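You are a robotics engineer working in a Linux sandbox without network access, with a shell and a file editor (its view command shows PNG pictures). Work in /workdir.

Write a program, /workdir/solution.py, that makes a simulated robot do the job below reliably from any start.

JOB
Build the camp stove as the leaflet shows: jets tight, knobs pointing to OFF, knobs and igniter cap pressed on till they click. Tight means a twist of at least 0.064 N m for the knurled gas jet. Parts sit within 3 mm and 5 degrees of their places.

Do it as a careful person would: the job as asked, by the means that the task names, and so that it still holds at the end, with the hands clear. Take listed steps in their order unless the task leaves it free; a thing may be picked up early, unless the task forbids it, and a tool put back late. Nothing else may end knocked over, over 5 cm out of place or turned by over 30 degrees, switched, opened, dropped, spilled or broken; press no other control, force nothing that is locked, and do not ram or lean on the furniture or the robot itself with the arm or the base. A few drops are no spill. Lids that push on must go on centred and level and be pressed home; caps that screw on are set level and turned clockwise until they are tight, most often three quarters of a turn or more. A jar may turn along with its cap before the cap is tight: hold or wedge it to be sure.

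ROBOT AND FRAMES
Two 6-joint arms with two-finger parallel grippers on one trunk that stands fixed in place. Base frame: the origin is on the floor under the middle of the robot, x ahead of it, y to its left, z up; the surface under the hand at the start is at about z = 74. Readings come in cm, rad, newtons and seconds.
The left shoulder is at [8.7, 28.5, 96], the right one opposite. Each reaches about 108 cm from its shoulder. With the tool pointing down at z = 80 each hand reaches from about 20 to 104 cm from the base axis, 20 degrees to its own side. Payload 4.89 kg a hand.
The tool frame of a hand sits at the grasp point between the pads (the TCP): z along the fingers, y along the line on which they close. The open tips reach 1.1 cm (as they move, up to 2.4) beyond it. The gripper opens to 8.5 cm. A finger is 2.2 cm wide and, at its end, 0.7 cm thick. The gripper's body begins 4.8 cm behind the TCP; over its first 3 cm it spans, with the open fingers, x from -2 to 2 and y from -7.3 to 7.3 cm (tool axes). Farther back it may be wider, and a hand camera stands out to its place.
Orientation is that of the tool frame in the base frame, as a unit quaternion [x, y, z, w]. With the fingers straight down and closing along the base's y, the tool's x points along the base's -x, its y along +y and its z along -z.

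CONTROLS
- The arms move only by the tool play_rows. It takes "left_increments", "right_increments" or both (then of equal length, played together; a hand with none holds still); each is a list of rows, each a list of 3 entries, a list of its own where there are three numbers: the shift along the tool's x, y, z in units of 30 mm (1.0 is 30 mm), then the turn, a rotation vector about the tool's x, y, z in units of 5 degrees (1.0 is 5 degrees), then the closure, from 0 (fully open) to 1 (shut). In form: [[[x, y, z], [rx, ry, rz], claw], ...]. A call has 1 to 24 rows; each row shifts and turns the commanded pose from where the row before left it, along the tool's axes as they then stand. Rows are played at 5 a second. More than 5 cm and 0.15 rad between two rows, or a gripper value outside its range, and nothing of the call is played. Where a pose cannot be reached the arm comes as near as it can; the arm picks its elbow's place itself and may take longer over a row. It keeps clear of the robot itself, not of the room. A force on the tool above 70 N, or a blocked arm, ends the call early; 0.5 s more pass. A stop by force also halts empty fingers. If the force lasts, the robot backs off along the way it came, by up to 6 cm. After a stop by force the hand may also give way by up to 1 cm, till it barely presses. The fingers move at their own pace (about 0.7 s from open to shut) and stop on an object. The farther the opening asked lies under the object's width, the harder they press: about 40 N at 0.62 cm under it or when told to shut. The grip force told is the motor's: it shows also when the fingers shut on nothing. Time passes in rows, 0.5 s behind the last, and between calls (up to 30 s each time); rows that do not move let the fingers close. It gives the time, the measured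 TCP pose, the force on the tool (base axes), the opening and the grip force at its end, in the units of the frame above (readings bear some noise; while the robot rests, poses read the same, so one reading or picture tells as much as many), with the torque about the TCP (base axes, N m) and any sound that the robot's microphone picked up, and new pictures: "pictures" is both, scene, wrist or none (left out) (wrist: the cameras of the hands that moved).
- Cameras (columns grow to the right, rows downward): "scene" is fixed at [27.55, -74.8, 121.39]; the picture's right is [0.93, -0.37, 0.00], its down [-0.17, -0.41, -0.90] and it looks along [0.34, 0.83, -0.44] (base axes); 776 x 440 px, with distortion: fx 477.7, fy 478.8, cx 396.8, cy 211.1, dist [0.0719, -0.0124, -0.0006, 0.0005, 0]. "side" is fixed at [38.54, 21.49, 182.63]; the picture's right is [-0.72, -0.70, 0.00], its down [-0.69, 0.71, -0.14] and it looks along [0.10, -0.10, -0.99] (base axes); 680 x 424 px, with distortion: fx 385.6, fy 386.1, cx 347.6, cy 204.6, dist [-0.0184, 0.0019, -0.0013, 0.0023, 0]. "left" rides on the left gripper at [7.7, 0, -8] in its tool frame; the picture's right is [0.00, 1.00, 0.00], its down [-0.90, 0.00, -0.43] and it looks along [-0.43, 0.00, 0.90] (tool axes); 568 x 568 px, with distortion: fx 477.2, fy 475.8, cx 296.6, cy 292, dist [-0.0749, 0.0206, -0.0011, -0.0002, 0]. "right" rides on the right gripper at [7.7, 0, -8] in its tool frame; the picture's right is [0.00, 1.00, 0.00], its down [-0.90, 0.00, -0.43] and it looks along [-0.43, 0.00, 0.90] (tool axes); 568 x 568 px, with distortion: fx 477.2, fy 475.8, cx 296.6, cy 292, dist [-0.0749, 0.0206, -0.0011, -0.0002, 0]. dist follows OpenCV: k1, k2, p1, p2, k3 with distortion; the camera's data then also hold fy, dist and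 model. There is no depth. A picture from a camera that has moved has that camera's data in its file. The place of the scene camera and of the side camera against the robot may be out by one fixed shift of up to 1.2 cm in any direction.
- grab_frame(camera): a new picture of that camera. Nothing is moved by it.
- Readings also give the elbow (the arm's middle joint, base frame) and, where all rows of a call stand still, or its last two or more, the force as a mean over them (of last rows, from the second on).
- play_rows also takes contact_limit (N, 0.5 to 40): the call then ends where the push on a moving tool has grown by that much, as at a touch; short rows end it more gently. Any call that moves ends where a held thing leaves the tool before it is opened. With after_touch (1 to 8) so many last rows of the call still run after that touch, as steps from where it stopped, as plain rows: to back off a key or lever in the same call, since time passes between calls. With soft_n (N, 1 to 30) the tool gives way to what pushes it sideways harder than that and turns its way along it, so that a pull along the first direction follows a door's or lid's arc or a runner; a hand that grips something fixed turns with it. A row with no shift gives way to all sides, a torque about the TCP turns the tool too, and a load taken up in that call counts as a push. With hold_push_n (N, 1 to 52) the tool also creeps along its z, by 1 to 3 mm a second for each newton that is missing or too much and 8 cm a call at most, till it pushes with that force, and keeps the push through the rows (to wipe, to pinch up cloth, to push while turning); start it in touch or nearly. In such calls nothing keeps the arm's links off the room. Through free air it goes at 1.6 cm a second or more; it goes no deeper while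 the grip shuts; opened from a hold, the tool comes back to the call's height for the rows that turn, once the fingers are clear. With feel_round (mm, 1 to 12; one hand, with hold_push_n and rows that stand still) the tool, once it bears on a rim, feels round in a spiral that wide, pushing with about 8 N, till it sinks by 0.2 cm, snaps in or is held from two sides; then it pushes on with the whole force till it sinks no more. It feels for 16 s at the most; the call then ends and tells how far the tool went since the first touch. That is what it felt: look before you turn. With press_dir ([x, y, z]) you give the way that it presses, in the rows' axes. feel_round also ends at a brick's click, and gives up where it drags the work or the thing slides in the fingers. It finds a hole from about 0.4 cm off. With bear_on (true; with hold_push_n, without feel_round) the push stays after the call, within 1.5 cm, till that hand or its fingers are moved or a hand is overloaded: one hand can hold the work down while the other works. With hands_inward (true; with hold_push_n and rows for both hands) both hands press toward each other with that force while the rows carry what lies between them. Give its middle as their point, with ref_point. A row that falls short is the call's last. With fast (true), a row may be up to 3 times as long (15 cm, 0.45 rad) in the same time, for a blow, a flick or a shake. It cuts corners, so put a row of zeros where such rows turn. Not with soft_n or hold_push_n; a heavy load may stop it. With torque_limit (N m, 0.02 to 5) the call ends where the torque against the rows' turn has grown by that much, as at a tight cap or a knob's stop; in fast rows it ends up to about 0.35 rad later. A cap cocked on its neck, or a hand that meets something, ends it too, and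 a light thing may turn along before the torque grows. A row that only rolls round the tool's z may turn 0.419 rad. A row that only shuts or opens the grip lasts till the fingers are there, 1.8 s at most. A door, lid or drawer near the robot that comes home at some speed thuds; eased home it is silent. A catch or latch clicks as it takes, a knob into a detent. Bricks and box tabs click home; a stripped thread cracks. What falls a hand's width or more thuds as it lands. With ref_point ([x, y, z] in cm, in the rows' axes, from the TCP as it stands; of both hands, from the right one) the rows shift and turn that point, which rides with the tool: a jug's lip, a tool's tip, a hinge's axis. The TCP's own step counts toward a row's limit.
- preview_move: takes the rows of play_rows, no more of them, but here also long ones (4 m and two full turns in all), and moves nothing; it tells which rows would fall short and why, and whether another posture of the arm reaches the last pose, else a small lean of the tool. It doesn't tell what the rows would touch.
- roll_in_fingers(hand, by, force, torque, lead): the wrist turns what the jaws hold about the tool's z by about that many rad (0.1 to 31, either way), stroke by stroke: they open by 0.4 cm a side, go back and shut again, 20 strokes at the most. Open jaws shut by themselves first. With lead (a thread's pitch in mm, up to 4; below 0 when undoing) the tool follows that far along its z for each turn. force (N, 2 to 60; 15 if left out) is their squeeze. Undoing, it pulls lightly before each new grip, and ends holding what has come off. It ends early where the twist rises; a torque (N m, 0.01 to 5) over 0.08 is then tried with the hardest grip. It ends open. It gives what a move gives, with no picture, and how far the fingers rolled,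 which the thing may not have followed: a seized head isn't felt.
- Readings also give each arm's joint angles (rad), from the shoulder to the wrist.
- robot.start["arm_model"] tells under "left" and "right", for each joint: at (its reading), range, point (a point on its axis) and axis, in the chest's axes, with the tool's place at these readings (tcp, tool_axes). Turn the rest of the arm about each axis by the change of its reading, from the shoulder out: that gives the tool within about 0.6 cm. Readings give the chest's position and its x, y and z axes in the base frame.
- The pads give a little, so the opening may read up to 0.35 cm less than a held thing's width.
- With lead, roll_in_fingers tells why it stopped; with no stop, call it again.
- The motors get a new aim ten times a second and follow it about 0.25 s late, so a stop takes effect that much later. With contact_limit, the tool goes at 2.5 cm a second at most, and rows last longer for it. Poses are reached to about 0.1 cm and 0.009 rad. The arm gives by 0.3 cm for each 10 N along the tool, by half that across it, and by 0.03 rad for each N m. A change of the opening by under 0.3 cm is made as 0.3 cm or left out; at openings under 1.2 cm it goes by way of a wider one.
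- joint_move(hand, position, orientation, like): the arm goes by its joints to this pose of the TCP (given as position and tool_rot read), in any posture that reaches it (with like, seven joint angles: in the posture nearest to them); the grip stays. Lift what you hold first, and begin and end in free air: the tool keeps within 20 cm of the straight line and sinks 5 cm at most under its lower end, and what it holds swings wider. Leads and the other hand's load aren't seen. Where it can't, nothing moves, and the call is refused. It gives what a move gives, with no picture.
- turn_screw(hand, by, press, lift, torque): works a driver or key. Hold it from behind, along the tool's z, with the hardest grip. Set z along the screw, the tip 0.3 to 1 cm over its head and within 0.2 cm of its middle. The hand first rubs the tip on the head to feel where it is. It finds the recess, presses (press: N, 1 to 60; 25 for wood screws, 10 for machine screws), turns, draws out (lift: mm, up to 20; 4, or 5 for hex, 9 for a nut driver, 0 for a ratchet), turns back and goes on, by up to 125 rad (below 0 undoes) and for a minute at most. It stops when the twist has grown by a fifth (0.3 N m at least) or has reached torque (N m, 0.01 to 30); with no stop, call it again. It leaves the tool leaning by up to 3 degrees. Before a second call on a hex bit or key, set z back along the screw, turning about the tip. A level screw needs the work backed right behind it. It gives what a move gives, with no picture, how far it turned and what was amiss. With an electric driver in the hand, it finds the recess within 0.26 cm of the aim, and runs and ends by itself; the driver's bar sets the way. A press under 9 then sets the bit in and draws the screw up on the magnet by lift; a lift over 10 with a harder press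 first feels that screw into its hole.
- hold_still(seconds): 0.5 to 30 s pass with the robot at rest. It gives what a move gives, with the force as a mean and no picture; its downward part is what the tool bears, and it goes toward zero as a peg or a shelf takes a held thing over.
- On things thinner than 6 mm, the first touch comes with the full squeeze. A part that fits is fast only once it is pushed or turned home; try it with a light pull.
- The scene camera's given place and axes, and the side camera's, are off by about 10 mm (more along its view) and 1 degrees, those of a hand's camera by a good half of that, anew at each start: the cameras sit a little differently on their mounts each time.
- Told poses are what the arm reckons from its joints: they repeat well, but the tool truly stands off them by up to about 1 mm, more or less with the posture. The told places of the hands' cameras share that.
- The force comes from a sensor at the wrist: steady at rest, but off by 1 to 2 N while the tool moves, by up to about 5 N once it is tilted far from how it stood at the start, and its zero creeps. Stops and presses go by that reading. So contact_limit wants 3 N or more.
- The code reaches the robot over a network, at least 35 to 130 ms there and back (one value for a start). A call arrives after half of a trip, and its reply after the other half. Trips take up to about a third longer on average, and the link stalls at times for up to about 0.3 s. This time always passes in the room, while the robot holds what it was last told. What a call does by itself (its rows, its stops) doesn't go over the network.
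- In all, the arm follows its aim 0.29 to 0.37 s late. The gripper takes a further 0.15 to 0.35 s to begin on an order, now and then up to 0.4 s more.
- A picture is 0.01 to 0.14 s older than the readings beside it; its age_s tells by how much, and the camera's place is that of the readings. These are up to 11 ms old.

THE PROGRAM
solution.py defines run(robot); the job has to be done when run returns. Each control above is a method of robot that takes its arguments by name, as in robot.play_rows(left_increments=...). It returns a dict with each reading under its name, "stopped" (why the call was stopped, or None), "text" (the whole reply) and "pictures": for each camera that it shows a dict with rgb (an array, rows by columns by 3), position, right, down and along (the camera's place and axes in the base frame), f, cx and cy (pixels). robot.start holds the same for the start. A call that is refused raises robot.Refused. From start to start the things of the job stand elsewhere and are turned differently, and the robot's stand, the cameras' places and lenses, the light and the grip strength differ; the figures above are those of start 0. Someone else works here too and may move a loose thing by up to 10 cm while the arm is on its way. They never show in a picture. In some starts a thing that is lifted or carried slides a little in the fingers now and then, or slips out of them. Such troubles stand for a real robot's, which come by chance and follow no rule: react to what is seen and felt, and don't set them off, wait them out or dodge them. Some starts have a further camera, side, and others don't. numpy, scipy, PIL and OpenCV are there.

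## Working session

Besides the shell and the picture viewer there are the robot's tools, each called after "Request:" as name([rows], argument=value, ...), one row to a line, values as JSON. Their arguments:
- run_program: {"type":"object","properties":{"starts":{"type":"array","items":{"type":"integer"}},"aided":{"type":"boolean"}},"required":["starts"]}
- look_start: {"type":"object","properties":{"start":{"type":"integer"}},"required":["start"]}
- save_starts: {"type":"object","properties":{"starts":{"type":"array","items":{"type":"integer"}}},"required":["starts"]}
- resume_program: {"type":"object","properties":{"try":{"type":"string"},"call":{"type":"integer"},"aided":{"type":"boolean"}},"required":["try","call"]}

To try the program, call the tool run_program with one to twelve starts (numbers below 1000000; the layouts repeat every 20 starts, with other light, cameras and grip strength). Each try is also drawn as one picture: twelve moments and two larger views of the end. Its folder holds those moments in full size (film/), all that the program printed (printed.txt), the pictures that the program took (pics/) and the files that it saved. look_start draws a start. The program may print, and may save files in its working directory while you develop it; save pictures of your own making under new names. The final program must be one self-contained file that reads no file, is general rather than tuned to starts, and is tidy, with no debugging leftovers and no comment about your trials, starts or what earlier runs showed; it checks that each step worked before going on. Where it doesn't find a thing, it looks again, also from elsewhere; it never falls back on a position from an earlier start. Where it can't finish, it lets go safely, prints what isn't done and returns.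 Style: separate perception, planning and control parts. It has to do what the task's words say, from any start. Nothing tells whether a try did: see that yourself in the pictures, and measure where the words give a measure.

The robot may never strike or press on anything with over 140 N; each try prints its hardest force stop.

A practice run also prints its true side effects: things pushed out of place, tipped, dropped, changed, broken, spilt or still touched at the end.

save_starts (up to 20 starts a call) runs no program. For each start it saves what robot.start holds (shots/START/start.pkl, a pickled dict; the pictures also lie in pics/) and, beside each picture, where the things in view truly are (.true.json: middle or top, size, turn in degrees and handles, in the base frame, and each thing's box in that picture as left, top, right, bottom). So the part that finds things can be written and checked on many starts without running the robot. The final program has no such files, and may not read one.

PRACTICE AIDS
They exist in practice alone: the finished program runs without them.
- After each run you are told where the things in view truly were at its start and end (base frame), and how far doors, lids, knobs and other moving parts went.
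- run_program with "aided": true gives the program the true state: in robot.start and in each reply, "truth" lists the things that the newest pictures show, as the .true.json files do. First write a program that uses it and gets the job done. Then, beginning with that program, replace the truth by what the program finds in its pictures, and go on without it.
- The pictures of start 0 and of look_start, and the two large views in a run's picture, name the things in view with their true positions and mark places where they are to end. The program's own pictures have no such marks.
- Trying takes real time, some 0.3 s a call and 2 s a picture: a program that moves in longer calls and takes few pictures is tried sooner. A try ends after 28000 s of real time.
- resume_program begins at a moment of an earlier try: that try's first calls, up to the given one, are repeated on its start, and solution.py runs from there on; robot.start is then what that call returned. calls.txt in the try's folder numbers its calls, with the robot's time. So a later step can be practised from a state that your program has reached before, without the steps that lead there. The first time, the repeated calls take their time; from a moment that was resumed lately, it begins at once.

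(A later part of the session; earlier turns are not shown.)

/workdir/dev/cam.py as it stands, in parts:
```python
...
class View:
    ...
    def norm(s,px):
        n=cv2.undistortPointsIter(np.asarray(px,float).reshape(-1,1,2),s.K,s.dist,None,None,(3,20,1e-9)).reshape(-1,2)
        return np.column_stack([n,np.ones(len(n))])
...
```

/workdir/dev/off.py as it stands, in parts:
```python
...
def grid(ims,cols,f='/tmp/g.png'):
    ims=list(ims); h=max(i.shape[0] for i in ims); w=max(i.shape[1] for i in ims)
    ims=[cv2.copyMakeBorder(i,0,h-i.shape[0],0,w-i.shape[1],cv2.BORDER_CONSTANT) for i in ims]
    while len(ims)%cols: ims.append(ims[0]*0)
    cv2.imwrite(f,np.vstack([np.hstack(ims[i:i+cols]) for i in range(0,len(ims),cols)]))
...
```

View /tmp/g.png

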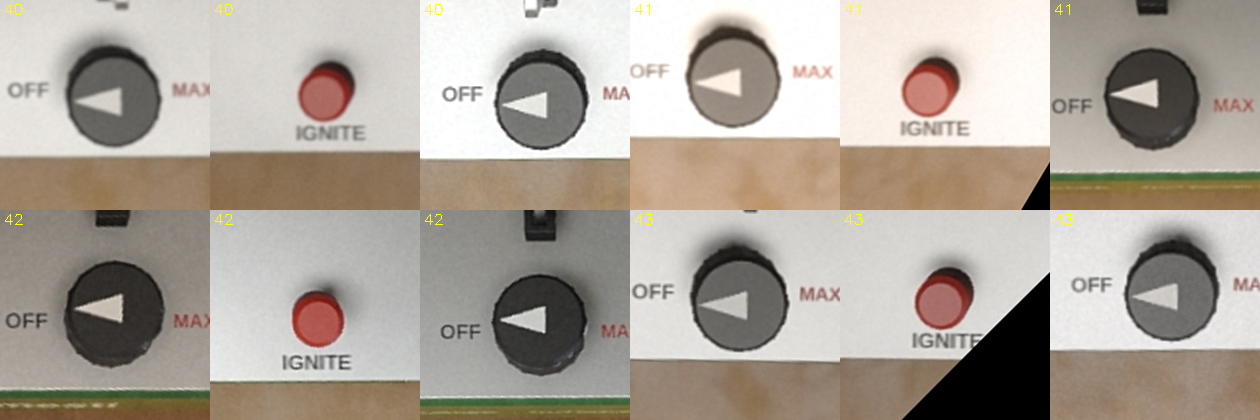

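Request:
run_program(starts=[44,45,46,47,48,49,50,51])

```text
start 44: the program ran to its end; ended at 1707 s after 757 calls; force stops 0; side effects: none; picture: runs/021_start44/film.png
truly, at the start (base frame, cm): stove case middle [80.9, 4.6, 77.1], turned -82.0 degrees; wind shield middle [86.1, -21.3, 79.2], turned 3.0 degrees; wind shield middle [86.3, -24.9, 79.2], turned 3.0 degrees; wind shield middle [86.5, -28.5, 79.2], turned 3.0 degrees; wind shield middle [86.7, -32.1, 79.2], turned 3.0 degrees; long pot bar middle [84.4, 39.7, 77.7], turned 4.0 degrees; short pot bar middle [84.6, 36.1, 77.7], turned 4.0 degrees; burner cup middle [71.1, 50.4, 75.2], turned -23.0 degrees; flame ring middle [68.1, 38.3, 74.7], turned 53.0 degrees; burner cover middle [93.8, 50.6, 74.7], turned -174.0 degrees; long pot bar middle [84.9, 32.5, 77.7], turned 4.0 degrees; short pot bar middle [85.1, 28.9, 77.7], turned 4.0 degrees; burner cup middle [61.6, -19.0, 75.2], turned 107.0 degrees; flame ring middle [77.2, -42.2, 74.7], turned -50.0 degrees; burner cover middle [66.3, -34.6, 74.7], turned -170.0 degrees; knurled gas jet middle [61.6, 27.5, 74.7], turned 169.0 degrees
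truly, at the end (base frame, cm): stove case middle [80.9, 4.6, 77.1], turned -82.0 degrees; wind shield middle [88.7, 14.5, 83.5], turned -82.0 degrees; wind shield middle [84.0, -11.5, 83.6], turned 8.0 degrees; wind shield middle [79.2, 22.4, 83.6], turned 8.0 degrees; wind shield middle [91.0, -0.9, 83.6], turned 98.0 degrees; long pot bar middle [80.8, 13.6, 82.0], turned -82.0 degrees; short pot bar middle [83.1, -2.2, 82.0], turned 8.0 degrees; burner cup middle [80.8, 13.5, 80.0], turned -60.0 degrees; flame ring middle [80.8, 13.6, 81.3], turned 32.0 degrees; burner cover middle [80.8, 13.5, 82.2], turned 163.0 degrees; long pot bar middle [83.1, -2.2, 82.0], turned -82.0 degrees; short pot bar middle [80.8, 13.6, 82.0], turned 8.0 degrees; burner cup middle [83.1, -2.3, 80.0], turned 101.0 degrees; flame ring middle [83.0, -2.3, 81.3], turned -13.0 degrees; burner cover middle [83.0, -2.3, 82.2], turned -147.0 degrees; knurled gas jet middle [80.8, 13.6, 79.5], turned 179.0 degrees

start 45: the program ran to its end; ended at 1451 s after 735 calls; force stops 0; side effects: none; picture: runs/021_start45/film.png
truly, at the start (base frame, cm): stove case middle [59.1, 8.8, 77.1], turned -89.0 degrees; wind shield middle [68.5, -15.7, 79.2], turned -12.0 degrees; wind shield middle [67.7, -19.2, 79.2], turned -12.0 degrees; wind shield middle [67.0, -22.8, 79.2], turned -12.0 degrees; wind shield middle [66.2, -26.3, 79.2], turned -12.0 degrees; long pot bar middle [66.1, 43.5, 77.7], turned 6.0 degrees; short pot bar middle [66.5, 39.9, 77.7], turned 6.0 degrees; burner cup middle [53.4, 45.2, 75.2], turned -180.0 degrees; flame ring middle [61.1, 57.8, 74.7], turned 136.0 degrees; burner cover middle [53.2, 34.4, 74.7], turned 138.0 degrees; long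 pot bar middle [66.8, 36.3, 77.7], turned 6.0 degrees; short pot bar middle [67.2, 32.7, 77.7], turned 6.0 degrees; burner cup middle [50.4, -22.3, 75.2], turned -80.0 degrees; flame ring middle [51.0, -32.3, 74.7], turned -163.0 degrees; burner cover middle [41.4, -12.1, 74.7], turned -19.0 degrees; knurled gas jet middle [78.1, 42.2, 74.7], turned 80.0 degrees
truly, at the end (base frame, cm): stove case middle [59.1, 8.8, 77.1], turned -89.0 degrees; wind shield middle [68.2, 17.6, 83.5], turned -89.0 degrees; wind shield middle [59.7, 26.8, 83.5], turned 1.0 degrees; wind shield middle [60.0, -7.3, 83.5], turned 1.0 degrees; wind shield middle [68.4, 2.0, 83.6], turned 91.0 degrees; long pot bar middle [60.3, 17.7, 82.0], turned -89.0 degrees; short pot bar middle [60.4, 1.7, 82.0], turned 1.0 degrees; burner cup middle [60.3, 17.7, 80.0], turned 165.0 degrees; flame ring middle [60.3, 17.7, 81.3], turned 91.0 degrees; burner cover middle [60.4, 17.7, 82.2], turned 93.0 degrees; long pot bar middle [60.4, 1.7, 82.0], turned -89.0 degrees; short pot bar middle [60.3, 17.8, 82.0], turned 0.0 degrees; burner cup middle [60.4, 1.8, 80.0], turned -65.0 degrees; flame ring middle [60.4, 1.9, 81.3], turned -118.0 degrees; burner cover middle [60.4, 1.8, 82.2], turned -19.0 degrees; gas knob middle [51.8, 1.7, 79.7], turned -89.0 degrees

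start 46: the program ran to its end; ended at 1441 s after 742 calls; force stops 0; side effects: none; picture: runs/021_start46/film.png
truly, at the start (base frame, cm): stove case middle [77.6, -1.2, 77.1], turned -91.0 degrees; wind shield middle [93.4, -25.4, 79.2], turned -4.0 degrees; wind shield middle [93.1, -28.9, 79.2], turned -4.0 degrees; wind shield middle [92.9, -32.5, 79.2], turned -4.0 degrees; wind shield middle [92.6, -36.1, 79.2], turned -4.0 degrees; long pot bar middle [84.7, 36.6, 77.7], turned 4.0 degrees; short pot bar middle [85.0, 33.0, 77.7], turned 4.0 degrees; burner cup middle [71.8, 23.6, 75.2], turned -136.0 degrees; flame ring middle [64.0, 28.7, 74.7], turned 91.0 degrees; burner cover middle [67.0, 40.5, 74.7], turned -144.0 degrees; long pot bar middle [85.2, 29.4, 77.7], turned 4.0 degrees; short pot bar middle [85.5, 25.8, 77.7], turned 4.0 degrees; burner cup middle [93.3, -5.5, 75.2], turned -168.0 degrees; flame ring middle [61.2, -20.5, 74.7], turned -161.0 degrees; burner cover middle [67.7, -29.8, 74.7], turned -80.0 degrees; knurled gas jet middle [71.9, 32.0, 74.7], turned 140.0 degrees
truly, at the end (base frame, cm): stove case middle [77.6, -1.1, 77.1], turned -91.0 degrees; wind shield middle [86.8, 7.4, 83.5], turned 89.0 degrees; wind shield middle [78.7, 16.7, 83.6], turned -1.0 degrees; wind shield middle [78.2, -17.4, 83.5], turned -1.0 degrees; wind shield middle [86.5, -8.2, 83.6], turned 89.0 degrees; long pot bar middle [78.9, 7.8, 82.0], turned -91.0 degrees; short pot bar middle [78.8, -8.2, 82.0], turned -1.0 degrees; burner cup middle [78.9, 7.7, 80.0], turned -91.0 degrees; flame ring middle [79.0, 7.8, 81.3], turned 90.0 degrees; burner cover middle [79.0, 7.8, 82.2], turned -175.0 degrees; long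 pot bar middle [78.7, -8.2, 82.0], turned -91.0 degrees; short pot bar middle [78.9, 7.8, 82.0], turned -1.0 degrees; burner cup middle [78.7, -8.3, 80.0], turned -154.0 degrees; flame ring middle [78.8, -8.3, 81.3], turned -162.0 degrees; burner cover middle [78.8, -8.3, 82.2], turned -65.0 degrees; knurled gas jet middle [78.9, 7.8, 79.5], turned 140.0 degrees

start 47: the program ran to its end; ended at 1614 s after 771 calls; force stops 0; side effects: none; picture: runs/021_start47/film.png
truly, at the start (base frame, cm): stove case middle [63.0, -0.9, 77.1], turned -90.0 degrees; wind shield middle [73.3, -28.0, 79.2], turned 5.0 degrees; wind shield middle [73.6, -31.5, 79.2], turned 5.0 degrees; wind shield middle [73.9, -35.1, 79.2], turned 5.0 degrees; wind shield middle [74.2, -38.7, 79.2], turned 5.0 degrees; long pot bar middle [72.1, 39.4, 77.7], turned 14.0 degrees; short pot bar middle [73.0, 36.0, 77.7], turned 14.0 degrees; burner cup middle [82.7, 13.6, 75.2], turned -138.0 degrees; flame ring middle [58.2, 30.8, 74.7], turned -98.0 degrees; burner cover middle [46.2, 28.7, 74.7], turned -5.0 degrees; long pot bar middle [73.9, 32.5, 77.7], turned 14.0 degrees; short pot bar middle [74.8, 29.0, 77.7], turned 14.0 degrees; burner cup middle [49.6, -40.5, 75.2], turned 11.0 degrees; flame ring middle [47.5, -17.8, 74.7], turned -128.0 degrees; burner cover middle [51.4, -29.6, 74.7], turned 89.0 degrees; knurled gas jet middle [46.8, 20.1, 74.7], turned -164.0 degrees
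truly, at the end (base frame, cm): stove case middle [63.0, -0.9, 77.1], turned -90.0 degrees; wind shield middle [71.9, -7.8, 83.6], turned 90.0 degrees; wind shield middle [63.7, -17.1, 83.5], turned 0.0 degrees; wind shield middle [63.8, 17.1, 83.5], turned 0.0 degrees; wind shield middle [72.0, 7.9, 83.5], turned 90.0 degrees; long pot bar middle [64.2, 8.0, 82.0], turned -90.0 degrees; short pot bar middle [64.2, -8.0, 82.0], turned 0.0 degrees; burner cup middle [64.2, 8.0, 80.0], turned -153.0 degrees; flame ring middle [64.3, 8.0, 81.3], turned -119.0 degrees; burner cover middle [64.2, 8.0, 82.2], turned -23.0 degrees; long pot bar middle [64.2, -8.0, 82.0], turned -90.0 degrees; short pot bar middle [64.2, 8.0, 82.0], turned 0.0 degrees; burner cup middle [64.2, -7.9, 80.0], turned 56.0 degrees; flame ring middle [64.2, -7.9, 81.3], turned -125.0 degrees; burner cover middle [64.2, -7.8, 82.2], turned 104.0 degrees; gas knob middle [55.6, 8.0, 79.7], turned -90.0 degrees

start 48: the program ran to its end; ended at 1738 s after 899 calls; force stops 0; side effects: none; picture: runs/021_start48/film.png
truly, at the start (base frame, cm): stove case middle [70.4, 0.2, 77.1], turned -87.0 degrees; wind shield middle [72.5, -27.1, 79.2], turned 7.0 degrees; wind shield middle [73.0, -30.6, 79.2], turned 7.0 degrees; wind shield middle [73.4, -34.2, 79.2], turned 7.0 degrees; wind shield middle [73.9, -37.8, 79.2], turned 7.0 degrees; long pot bar middle [71.3, 35.7, 77.7], turned 8.0 degrees; short pot bar middle [71.8, 32.1, 77.7], turned 8.0 degrees; burner cup middle [63.0, 45.1, 75.2], turned -113.0 degrees; flame ring middle [47.2, 38.1, 74.7], turned -178.0 degrees; burner cover middle [53.9, 17.8, 74.7], turned -164.0 degrees; long pot bar middle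 [72.3, 28.5, 77.7], turned 8.0 degrees; short pot bar middle [72.8, 24.9, 77.7], turned 8.0 degrees; burner cup middle [47.5, -37.9, 75.2], turned -20.0 degrees; flame ring middle [52.2, -11.2, 74.7], turned 178.0 degrees; burner cover middle [56.9, -25.8, 74.7], turned 61.0 degrees; knurled gas jet middle [59.9, 30.2, 74.7], turned -139.0 degrees
truly, at the end (base frame, cm): stove case middle [70.3, 0.2, 77.1], turned -87.0 degrees; wind shield middle [79.7, -6.1, 83.5], turned 93.0 degrees; wind shield middle [70.1, 18.3, 83.5], turned 3.0 degrees; wind shield middle [71.9, -15.9, 83.5], turned 3.0 degrees; wind shield middle [78.8, 9.4, 83.6], turned 93.0 degrees; long pot bar middle [71.0, 9.2, 82.0], turned -87.0 degrees; short pot bar middle [71.9, -6.7, 82.0], turned 3.0 degrees; burner cup middle [71.0, 9.2, 80.0], turned -160.0 degrees; flame ring middle [71.0, 9.3, 81.3], turned 154.0 degrees; burner cover middle [71.1, 9.2, 82.2], turned 152.0 degrees; long pot bar middle [71.9, -6.8, 82.0], turned -87.0 degrees; short pot bar middle [71.1, 9.2, 82.0], turned 3.0 degrees; burner cup middle [71.8, -6.7, 80.0], turned -2.0 degrees; flame ring middle [71.8, -6.7, 81.3], turned -178.0 degrees; burner cover middle [71.7, -6.6, 82.2], turned 79.0 degrees; knurled gas jet middle [71.0, 9.2, 79.5], turned -132.0 degrees

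start 49: the program ran to its end; ended at 1670 s after 761 calls; force stops 0; side effects: none; picture: runs/021_start49/film.png
truly, at the start (base frame, cm): stove case middle [80.9, 6.0, 77.1], turned -88.0 degrees; wind shield middle [89.8, -22.9, 79.2], turned 0.0 degrees; wind shield middle [89.8, -26.5, 79.2], turned 0.0 degrees; wind shield middle [89.9, -30.1, 79.2], turned 0.0 degrees; wind shield middle [89.9, -33.7, 79.2], turned 0.0 degrees; long pot bar middle [82.2, 40.6, 77.7], turned -1.0 degrees; short pot bar middle [82.2, 37.0, 77.7], turned -1.0 degrees; burner cup middle [62.8, 21.4, 75.2], turned -95.0 degrees; flame ring middle [65.8, 49.4, 74.7], turned -92.0 degrees; burner cover middle [99.1, 43.8, 74.7], turned -63.0 degrees; long pot bar middle [82.1, 33.4, 77.7], turned -1.0 degrees; short pot bar middle [82.0, 29.8, 77.7], turned -1.0 degrees; burner cup middle [64.1, -0.2, 75.2], turned 174.0 degrees; flame ring middle [67.3, -18.1, 74.7], turned -83.0 degrees; burner cover middle [74.0, -28.0, 74.7], turned 119.0 degrees; knurled gas jet middle [57.2, 29.2, 74.7], turned 171.0 degrees
truly, at the end (base frame, cm): stove case middle [80.8, 6.0, 77.1], turned -89.0 degrees; wind shield middle [90.2, -0.6, 83.6], turned 91.0 degrees; wind shield middle [81.2, 23.9, 83.6], turned 1.0 degrees; wind shield middle [82.1, -10.3, 83.6], turned 1.0 degrees; wind shield middle [89.6, 14.9, 83.6], turned -89.0 degrees; long pot bar middle [81.8, 14.9, 82.0], turned -89.0 degrees; short pot bar middle [82.3, -1.0, 82.0], turned 2.0 degrees; burner cup middle [81.9, 14.9, 80.0], turned -108.0 degrees; flame ring middle [81.8, 14.9, 81.3], turned -120.0 degrees; burner cover middle [81.9, 14.9, 82.2], turned -77.0 degrees; long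 pot bar middle [82.2, -1.1, 82.0], turned -89.0 degrees; short pot bar middle [81.9, 14.9, 82.0], turned 2.0 degrees; burner cup middle [82.2, -1.0, 80.0], turned 176.0 degrees; flame ring middle [82.3, -1.0, 81.3], turned -81.0 degrees; burner cover middle [82.2, -1.0, 82.2], turned 137.0 degrees; gas knob middle [73.6, -1.3, 79.7], turned -88.0 degrees

start 50: the program ran to its end; ended at 1552 s after 800 calls; force stops 0; side effects: none; picture: runs/021_start50/film.png
truly, at the start (base frame, cm): stove case middle [73.0, 9.1, 77.1], turned -90.0 degrees; wind shield middle [85.8, -18.3, 79.2], turned -19.0 degrees; wind shield middle [84.6, -21.7, 79.2], turned -19.0 degrees; wind shield middle [83.4, -25.1, 79.2], turned -19.0 degrees; wind shield middle [82.2, -28.5, 79.2], turned -19.0 degrees; long pot bar middle [83.9, 48.2, 77.7], turned 14.0 degrees; short pot bar middle [84.8, 44.7, 77.7], turned 14.0 degrees; burner cup middle [61.7, 49.6, 75.2], turned 92.0 degrees; flame ring middle [70.3, 38.4, 74.7], turned -38.0 degrees; burner cover middle [74.3, 56.8, 74.7], turned 129.0 degrees; long pot bar middle [85.6, 41.2, 77.7], turned 14.0 degrees; short pot bar middle [86.5, 37.7, 77.7], turned 14.0 degrees; burner cup middle [68.6, -23.9, 75.2], turned -72.0 degrees; flame ring middle [57.9, -16.7, 74.7], turned 82.0 degrees; burner cover middle [62.5, -36.4, 74.7], turned -54.0 degrees; knurled gas jet middle [58.3, 16.9, 74.7], turned 22.0 degrees
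truly, at the end (base frame, cm): stove case middle [73.0, 9.1, 77.1], turned -90.0 degrees; wind shield middle [81.9, 17.8, 83.6], turned 90.0 degrees; wind shield middle [73.9, 27.3, 83.6], turned 0.0 degrees; wind shield middle [73.8, -7.2, 83.6], turned 0.0 degrees; wind shield middle [82.1, 2.2, 83.5], turned 90.0 degrees; long pot bar middle [74.2, 18.0, 82.0], turned -90.0 degrees; short pot bar middle [74.2, 2.0, 82.0], turned 0.0 degrees; burner cup middle [74.3, 18.1, 80.0], turned 77.0 degrees; flame ring middle [74.2, 18.1, 81.3], turned -68.0 degrees; burner cover middle [74.2, 18.0, 82.2], turned 84.0 degrees; long pot bar middle [74.2, 2.0, 82.0], turned -90.0 degrees; short pot bar middle [74.2, 18.0, 82.0], turned 0.0 degrees; burner cup middle [74.1, 2.1, 80.0], turned -57.0 degrees; flame ring middle [74.1, 2.1, 81.3], turned 127.0 degrees; burner cover middle [74.2, 2.1, 82.2], turned -9.0 degrees; knurled gas jet middle [74.2, 18.0, 79.5], turned 42.0 degrees

start 51: the program ran to its end; ended at 2651 s after 1092 calls; force stops 0; side effects: none; picture: runs/021_start51/film.png
truly, at the start (base frame, cm): stove case middle [67.6, 14.2, 77.1], turned -90.0 degrees; wind shield middle [74.2, -14.3, 79.2], turned 5.0 degrees; wind shield middle [74.5, -17.9, 79.2], turned 5.0 degrees; wind shield middle [74.8, -21.5, 79.2], turned 5.0 degrees; wind shield middle [75.1, -25.1, 79.2], turned 5.0 degrees; long pot bar middle [86.0, 50.8, 77.7], turned 0.0 degrees; short pot bar middle [86.0, 47.2, 77.7], turned 0.0 degrees; burner cup middle [56.6, 48.7, 75.2], turned -32.0 degrees; flame ring middle [51.9, 28.7, 74.7], turned 20.0 degrees; burner cover middle [84.5, 28.7, 74.7], turned -67.0 degrees; long pot bar middle [86.0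, 43.6, 77.7], turned 0.0 degrees; short pot bar middle [86.0, 40.0, 77.7], turned 0.0 degrees; burner cup middle [57.0, -10.1, 75.2], turned -177.0 degrees; flame ring middle [59.1, -25.1, 74.7], turned -48.0 degrees; burner cover middle [50.3, -30.7, 74.7], turned 23.0 degrees; knurled gas jet middle [59.4, 54.5, 74.7], turned 68.0 degrees
truly, at the end (base frame, cm): stove case middle [67.6, 14.2, 77.1], turned -90.0 degrees; wind shield middle [76.5, 22.9, 83.6], turned -90.0 degrees; wind shield middle [68.4, 32.3, 83.5], turned 0.0 degrees; wind shield middle [68.4, -1.8, 83.6], turned 0.0 degrees; wind shield middle [76.7, 7.4, 83.5], turned 90.0 degrees; long pot bar middle [68.8, 23.2, 82.0], turned -90.0 degrees; short pot bar middle [68.8, 7.1, 82.0], turned 0.0 degrees; burner cup middle [68.8, 23.2, 80.0], turned -65.0 degrees; flame ring middle [68.8, 23.1, 81.3], turned 5.0 degrees; burner cover middle [68.8, 23.1, 82.2], turned -82.0 degrees; long pot bar middle [68.8, 7.2, 82.0], turned -90.0 degrees; short pot bar middle [68.8, 23.1, 82.0], turned 0.0 degrees; burner cup middle [68.8, 7.2, 80.0], turned -163.0 degrees; flame ring middle [68.8, 7.2, 81.3], turned -34.0 degrees; burner cover middle [68.8, 7.2, 82.2], turned 53.0 degrees; gas knob middle [60.2, 23.1, 79.7], turned -91.0 degrees
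```

```bash
cd /workdir; cmp solution.py dev/final_020.py && echo same; for s in 44 45 46 47 48 49 50 51; do echo == $s $(cat runs/021_start$s/printed.txt); done
cat > dev/judge.py <<'E'
import numpy as np
# start: (case x,y), long bars (left, right), shields
D={40:((56.3,3.1),[(57.3,12.1),(57.7,-3.9)],[(65.6,-3.6),(57.4,-12.9),(56.7,21.0),(65.1,12.1)]),
41:((67.6,.2),[(68.45,9.1),(69.1,-6.9)],[(77,-6.4),(69.1,-15.8),(67.7,18.3),(76.5,9.2)]),
42:((87.4,8.5),[(88.3,17.4),(88.9,1.4)],[(96.3,17.5),(87.6,26.6),(88.8,-7.5),(96.6,1.9)]),
43:((61.3,-.5),[(62.2,8.4),(62.8,-7.5)],[(70.8,-7.1),(62.7,-16.7),(61.4,17.4),(70.2,8.5)]),
44:((80.9,4.6),[(80.8,13.6),(83.1,-2.2)],[(88.7,14.5),(84,-11.5),(79.2,22.4),(91,-.9)]),
45:((59.1,8.8),[(60.3,17.7),(60.4,1.7)],[(68.2,17.6),(59.7,26.8),(60,-7.3),(68.4,2.0)]),
46:((77.6,-1.1),[(78.9,7.8),(78.7,-8.2)],[(86.8,7.4),(78.7,16.7),(78.2,-17.4),(86.5,-8.2)]),
47:((63,-.9),[(64.2,8),(64.2,-8)],[(71.9,-7.8),(63.7,-17.1),(63.8,17.1),(72,7.9)]),
48:((70.3,.2),[(71,9.2),(71.9,-6.75)],[(79.7,-6.1),(70.1,18.3),(71.9,-15.9),(78.8,9.4)]),
49:((80.8,6),[(81.85,14.9),(82.25,-1.05)],[(90.2,-.6),(81.2,23.9),(82.1,-10.3),(89.6,14.9)]),
50:((73,9.1),[(74.2,18),(74.2,2)],[(81.9,17.8),(73.9,27.3),(73.8,-7.2),(82.1,2.2)]),
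51:((67.6,14.2),[(68.8,23.15),(68.8,7.15)],[(76.5,22.9),(68.4,32.3),(68.4,-1.8),(76.7,7.4)])}
seats=np.array([(7.8,9.1),(-7.8,9.1),(-17.1,.8),(17.1,.8)])
for s,(c,b,sh) in D.items():
    b=np.array(b); ex=(b[1]-b[0])/np.linalg.norm(b[1]-b[0]); ey=np.array([-ex[1],ex[0]]); o=b.mean(0)-1.2*ey
    L=(np.array(sh)-o)@np.column_stack([ex,ey]); out=[]
    for q in seats:
        e=L[np.linalg.norm(L-q,axis=1).argmin()]-q; out.append('(%+.2f %+.2f)=%.2f'%(*e,np.linalg.norm(e)))
    print(s,'%.2f %.2f %.1f'%(*o,np.degrees(np.arctan2(ex[1],ex[0]))),' '.join(out))
E
python dev/judge.py
```

```text
same
== 44
== 45
== 46
== 47
== 48
== 49
== 50
== 51
40 56.30 4.07 -88.6 (+0.10 +0.01)=0.10 (-0.01 -0.10)=0.10 (+0.19 +0.02)=0.19 (-0.11 -0.12)=0.16
41 67.58 1.05 -87.7 (+0.03 +0.01)=0.03 (+0.02 +0.15)=0.15 (-0.13 +0.02)=0.13 (-0.20 +0.04)=0.20
42 87.40 9.36 -87.9 (-0.01 -0.19)=0.19 (-0.01 +0.10)=0.10 (-0.13 +0.05)=0.13 (-0.20 -0.03)=0.21
43 61.30 0.40 -87.8 (+0.06 +0.11)=0.12 (+0.05 +0.10)=0.11 (+0.12 -0.06)=0.13 (+0.05 -0.05)=0.07
44 80.76 5.53 -81.7 (+0.03 +0.10)=0.11 (+0.06 +0.05)=0.08 (+0.18 +0.08)=0.20 (+0.22 -0.05)=0.22
45 59.15 9.69 -89.6 (-0.05 +0.10)=0.11 (-0.05 -0.00)=0.05 (-0.00 -0.14)=0.14 (-0.10 -0.06)=0.12
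46 77.60 -0.19 -90.7 (+0.10 -0.10)=0.14 (+0.10 +0.00)=0.10 (+0.20 +0.09)=0.22 (+0.11 +0.02)=0.11
47 63.00 0.00 -90.0 (+0.00 -0.20)=0.20 (-0.10 -0.10)=0.14 (+0.00 -0.00)=0.00 (+0.00 -0.10)=0.10
48 70.25 1.16 -86.8 (-0.02 -0.08)=0.08 (+0.05 -0.10)=0.11 (-0.02 +0.01)=0.03 (+0.02 -0.12)=0.12
49 80.85 6.89 -88.6 (-0.07 +0.06)=0.09 (+0.02 -0.15)=0.15 (+0.11 -0.02)=0.11 (+0.12 +0.02)=0.12
50 73.00 10.00 -90.0 (+0.00 -0.00)=0.00 (-0.00 -0.20)=0.20 (-0.20 +0.10)=0.22 (+0.10 -0.00)=0.10
51 67.60 15.15 -90.0 (-0.05 +0.00)=0.05 (+0.05 -0.20)=0.21 (-0.05 +0.00)=0.05 (-0.15 +0.00)=0.15
```

View /workdir/runs/021_start51/film.png

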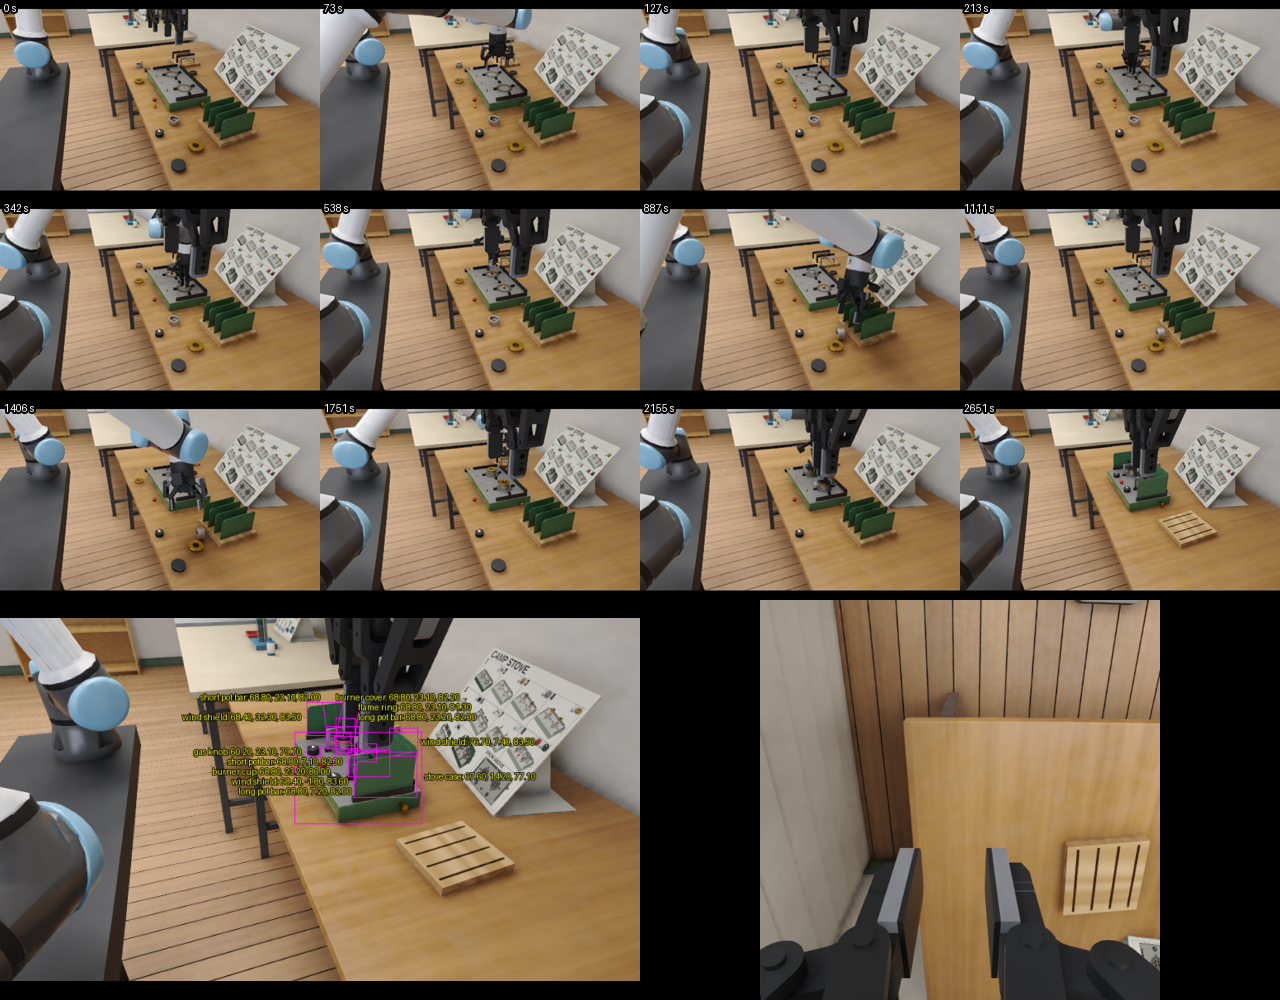

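```bash
cd /workdir; cat > dev/bursts.py <<'E'
import sys,glob,json,os,numpy as np
for d in sorted(glob.glob('/workdir/runs/02[01]_start*')):
    calls=[l.split() for l in open(d+'/calls.txt') if l.strip()]
    g=[(int(c[0]),float(c[1])) for c in calls if c[3]=='grab_frame']
    fs=sorted([f for f in glob.glob(d+'/pics/*.json') if 'true' not in f],key=lambda f:int(os.path.basename(f).split('_')[0]))
    fs=[f for f in fs if not os.path.basename(f).startswith('000')]
    runs=[]; cur=[0]
    for i in range(1,len(g)):
        if g[i][0]-g[i-1][0]<=4: cur.append(i)
        else: runs.append(cur); cur=[i]
    runs.append(cur)
    print(os.path.basename(d),len(g),len(fs),[(round(g[r[0]][1]),len(r),os.path.basename(fs[r[0]]).split('_')[0]) for r in runs if len(r)>=5 and g[r[0]][1]>150])
E
python dev/bursts.py; python dev/endview.py 021 44:80.76,5.53,-81.7 45:59.15,9.69,-89.6 46:77.6,-0.19,-90.7 47:63,0,-90 48:70.25,1.16,-86.8 49:80.85,6.89,-88.6 50:73,10,-90 51:67.6,15.15,-90
```

```text
020_start40 140 140 [(899, 13, '493'), (1100, 10, '599'), (1455, 10, '789')]
020_start41 136 136 [(629, 12, '332'), (994, 13, '525'), (1370, 10, '730')]
020_start42 138 138 [(908, 13, '496'), (1030, 12, '558'), (1484, 10, '789')]
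020_start43 148 148 [(578, 12, '300'), (812, 12, '413'), (1090, 13, '553'), (1494, 10, '773')]
021_start44 151 151 [(984, 13, '499'), (1177, 12, '594'), (1371, 10, '673'), (1644, 10, '794')]
021_start45 135 135 [(898, 13, '483'), (1407, 10, '772')]
021_start46 131 131 [(896, 13, '503'), (1383, 10, '777')]
021_start47 162 162 [(867, 13, '452'), (988, 10, '519'), (1400, 13, '720'), (1490, 10, '767'), (1560, 11, '805')]
021_start48 168 168 [(721, 12, '410'), (1073, 13, '577'), (1418, 13, '780'), (1573, 10, '875'), (1686, 10, '939')]
021_start49 146 146 [(501, 12, '238'), (1027, 13, '501'), (1606, 10, '797')]
021_start50 149 149 [(886, 11, '468'), (1418, 10, '794'), (1498, 11, '834')]
021_start51 276 276 [(584, 105, '323'), (1459, 12, '591'), (1674, 12, '682'), (2063, 5, '853'), (2154, 13, '902'), (2370, 13, '1017'), (2610, 10, '1140')]
```

View /tmp/g.png

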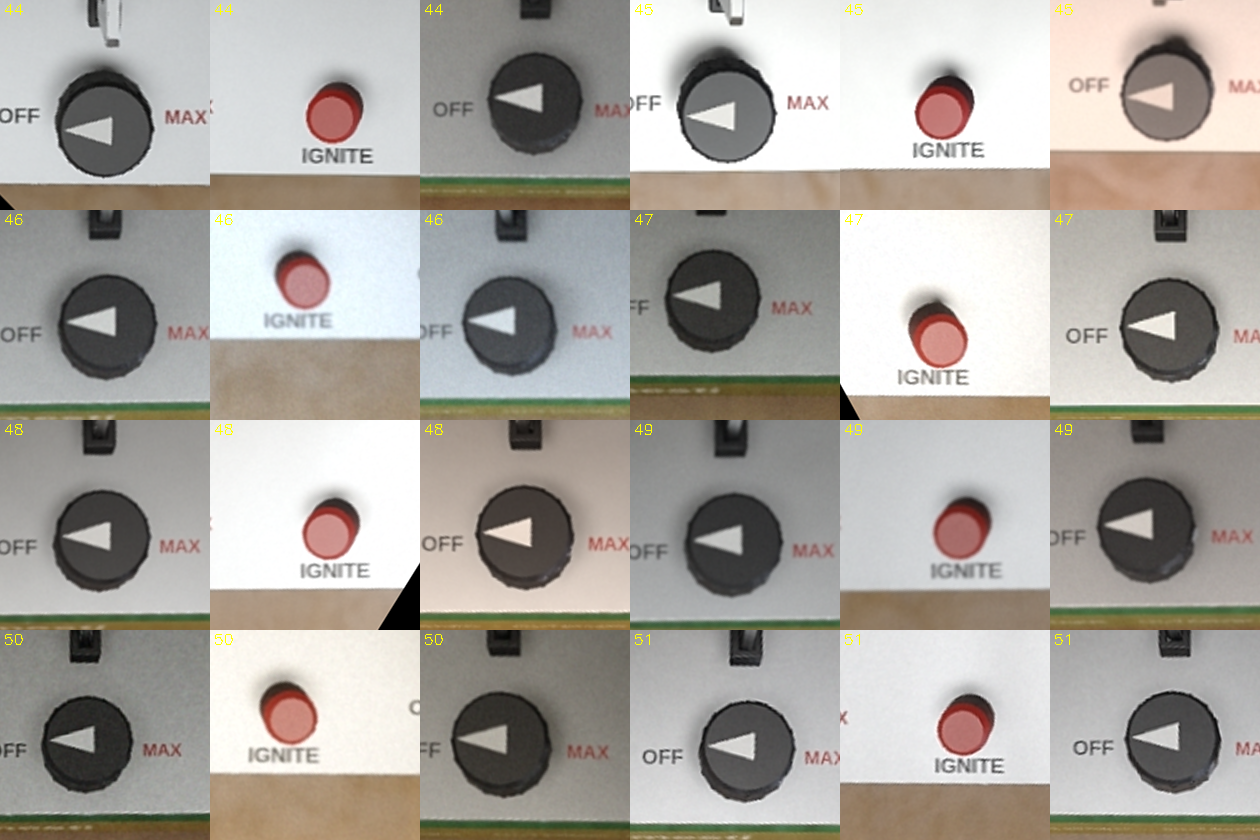

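```bash
cd /workdir; cat > dev/seq.py <<'E'
import sys,glob,os,cv2,numpy as np
sys.path.insert(0,'/workdir/dev')
from off import grid
size=int(sys.argv[1]); offs=[int(x) for x in sys.argv[2].split(',')]; ims=[]
for a in sys.argv[3:]:
    s,n=a.split(':'); d=glob.glob(f'/workdir/runs/02*_start{s}')[-1]
    fs=sorted(glob.glob(d+'/pics/*.png'),key=lambda f:int(os.path.basename(f).split('_')[0]))
    i=[os.path.basename(f).split('_')[0] for f in fs].index(n)
    for o in offs:
        f=fs[min(i+o,len(fs)-1)]; im=cv2.resize(cv2.imread(f),(size,size),interpolation=cv2.INTER_AREA)
        cv2.putText(im,s+':'+os.path.basename(f)[:-4],(3,14),0,.5,(0,255,255),1); ims.append(im)
grid(ims,len(offs) if len(sys.argv)>4 else 5)
E
python dev/seq.py 250 -2,-1,0,1,5,7 40:599 41:332 42:558 43:300 43:413 44:594; cp /tmp/g.png /tmp/g1.png;  python dev/seq.py 250 -2,-1,0,1,5,7 44:673 47:519 47:720 47:767 48:410 48:780; cp /tmp/g.png /tmp/g2.png; python dev/seq.py 250 -2,-1,0,1,5,7 48:875 49:238 50:794 51:323 51:682 51:1017; cp /tmp/g.png /tmp/g3.png
```

```text
(no output)
```

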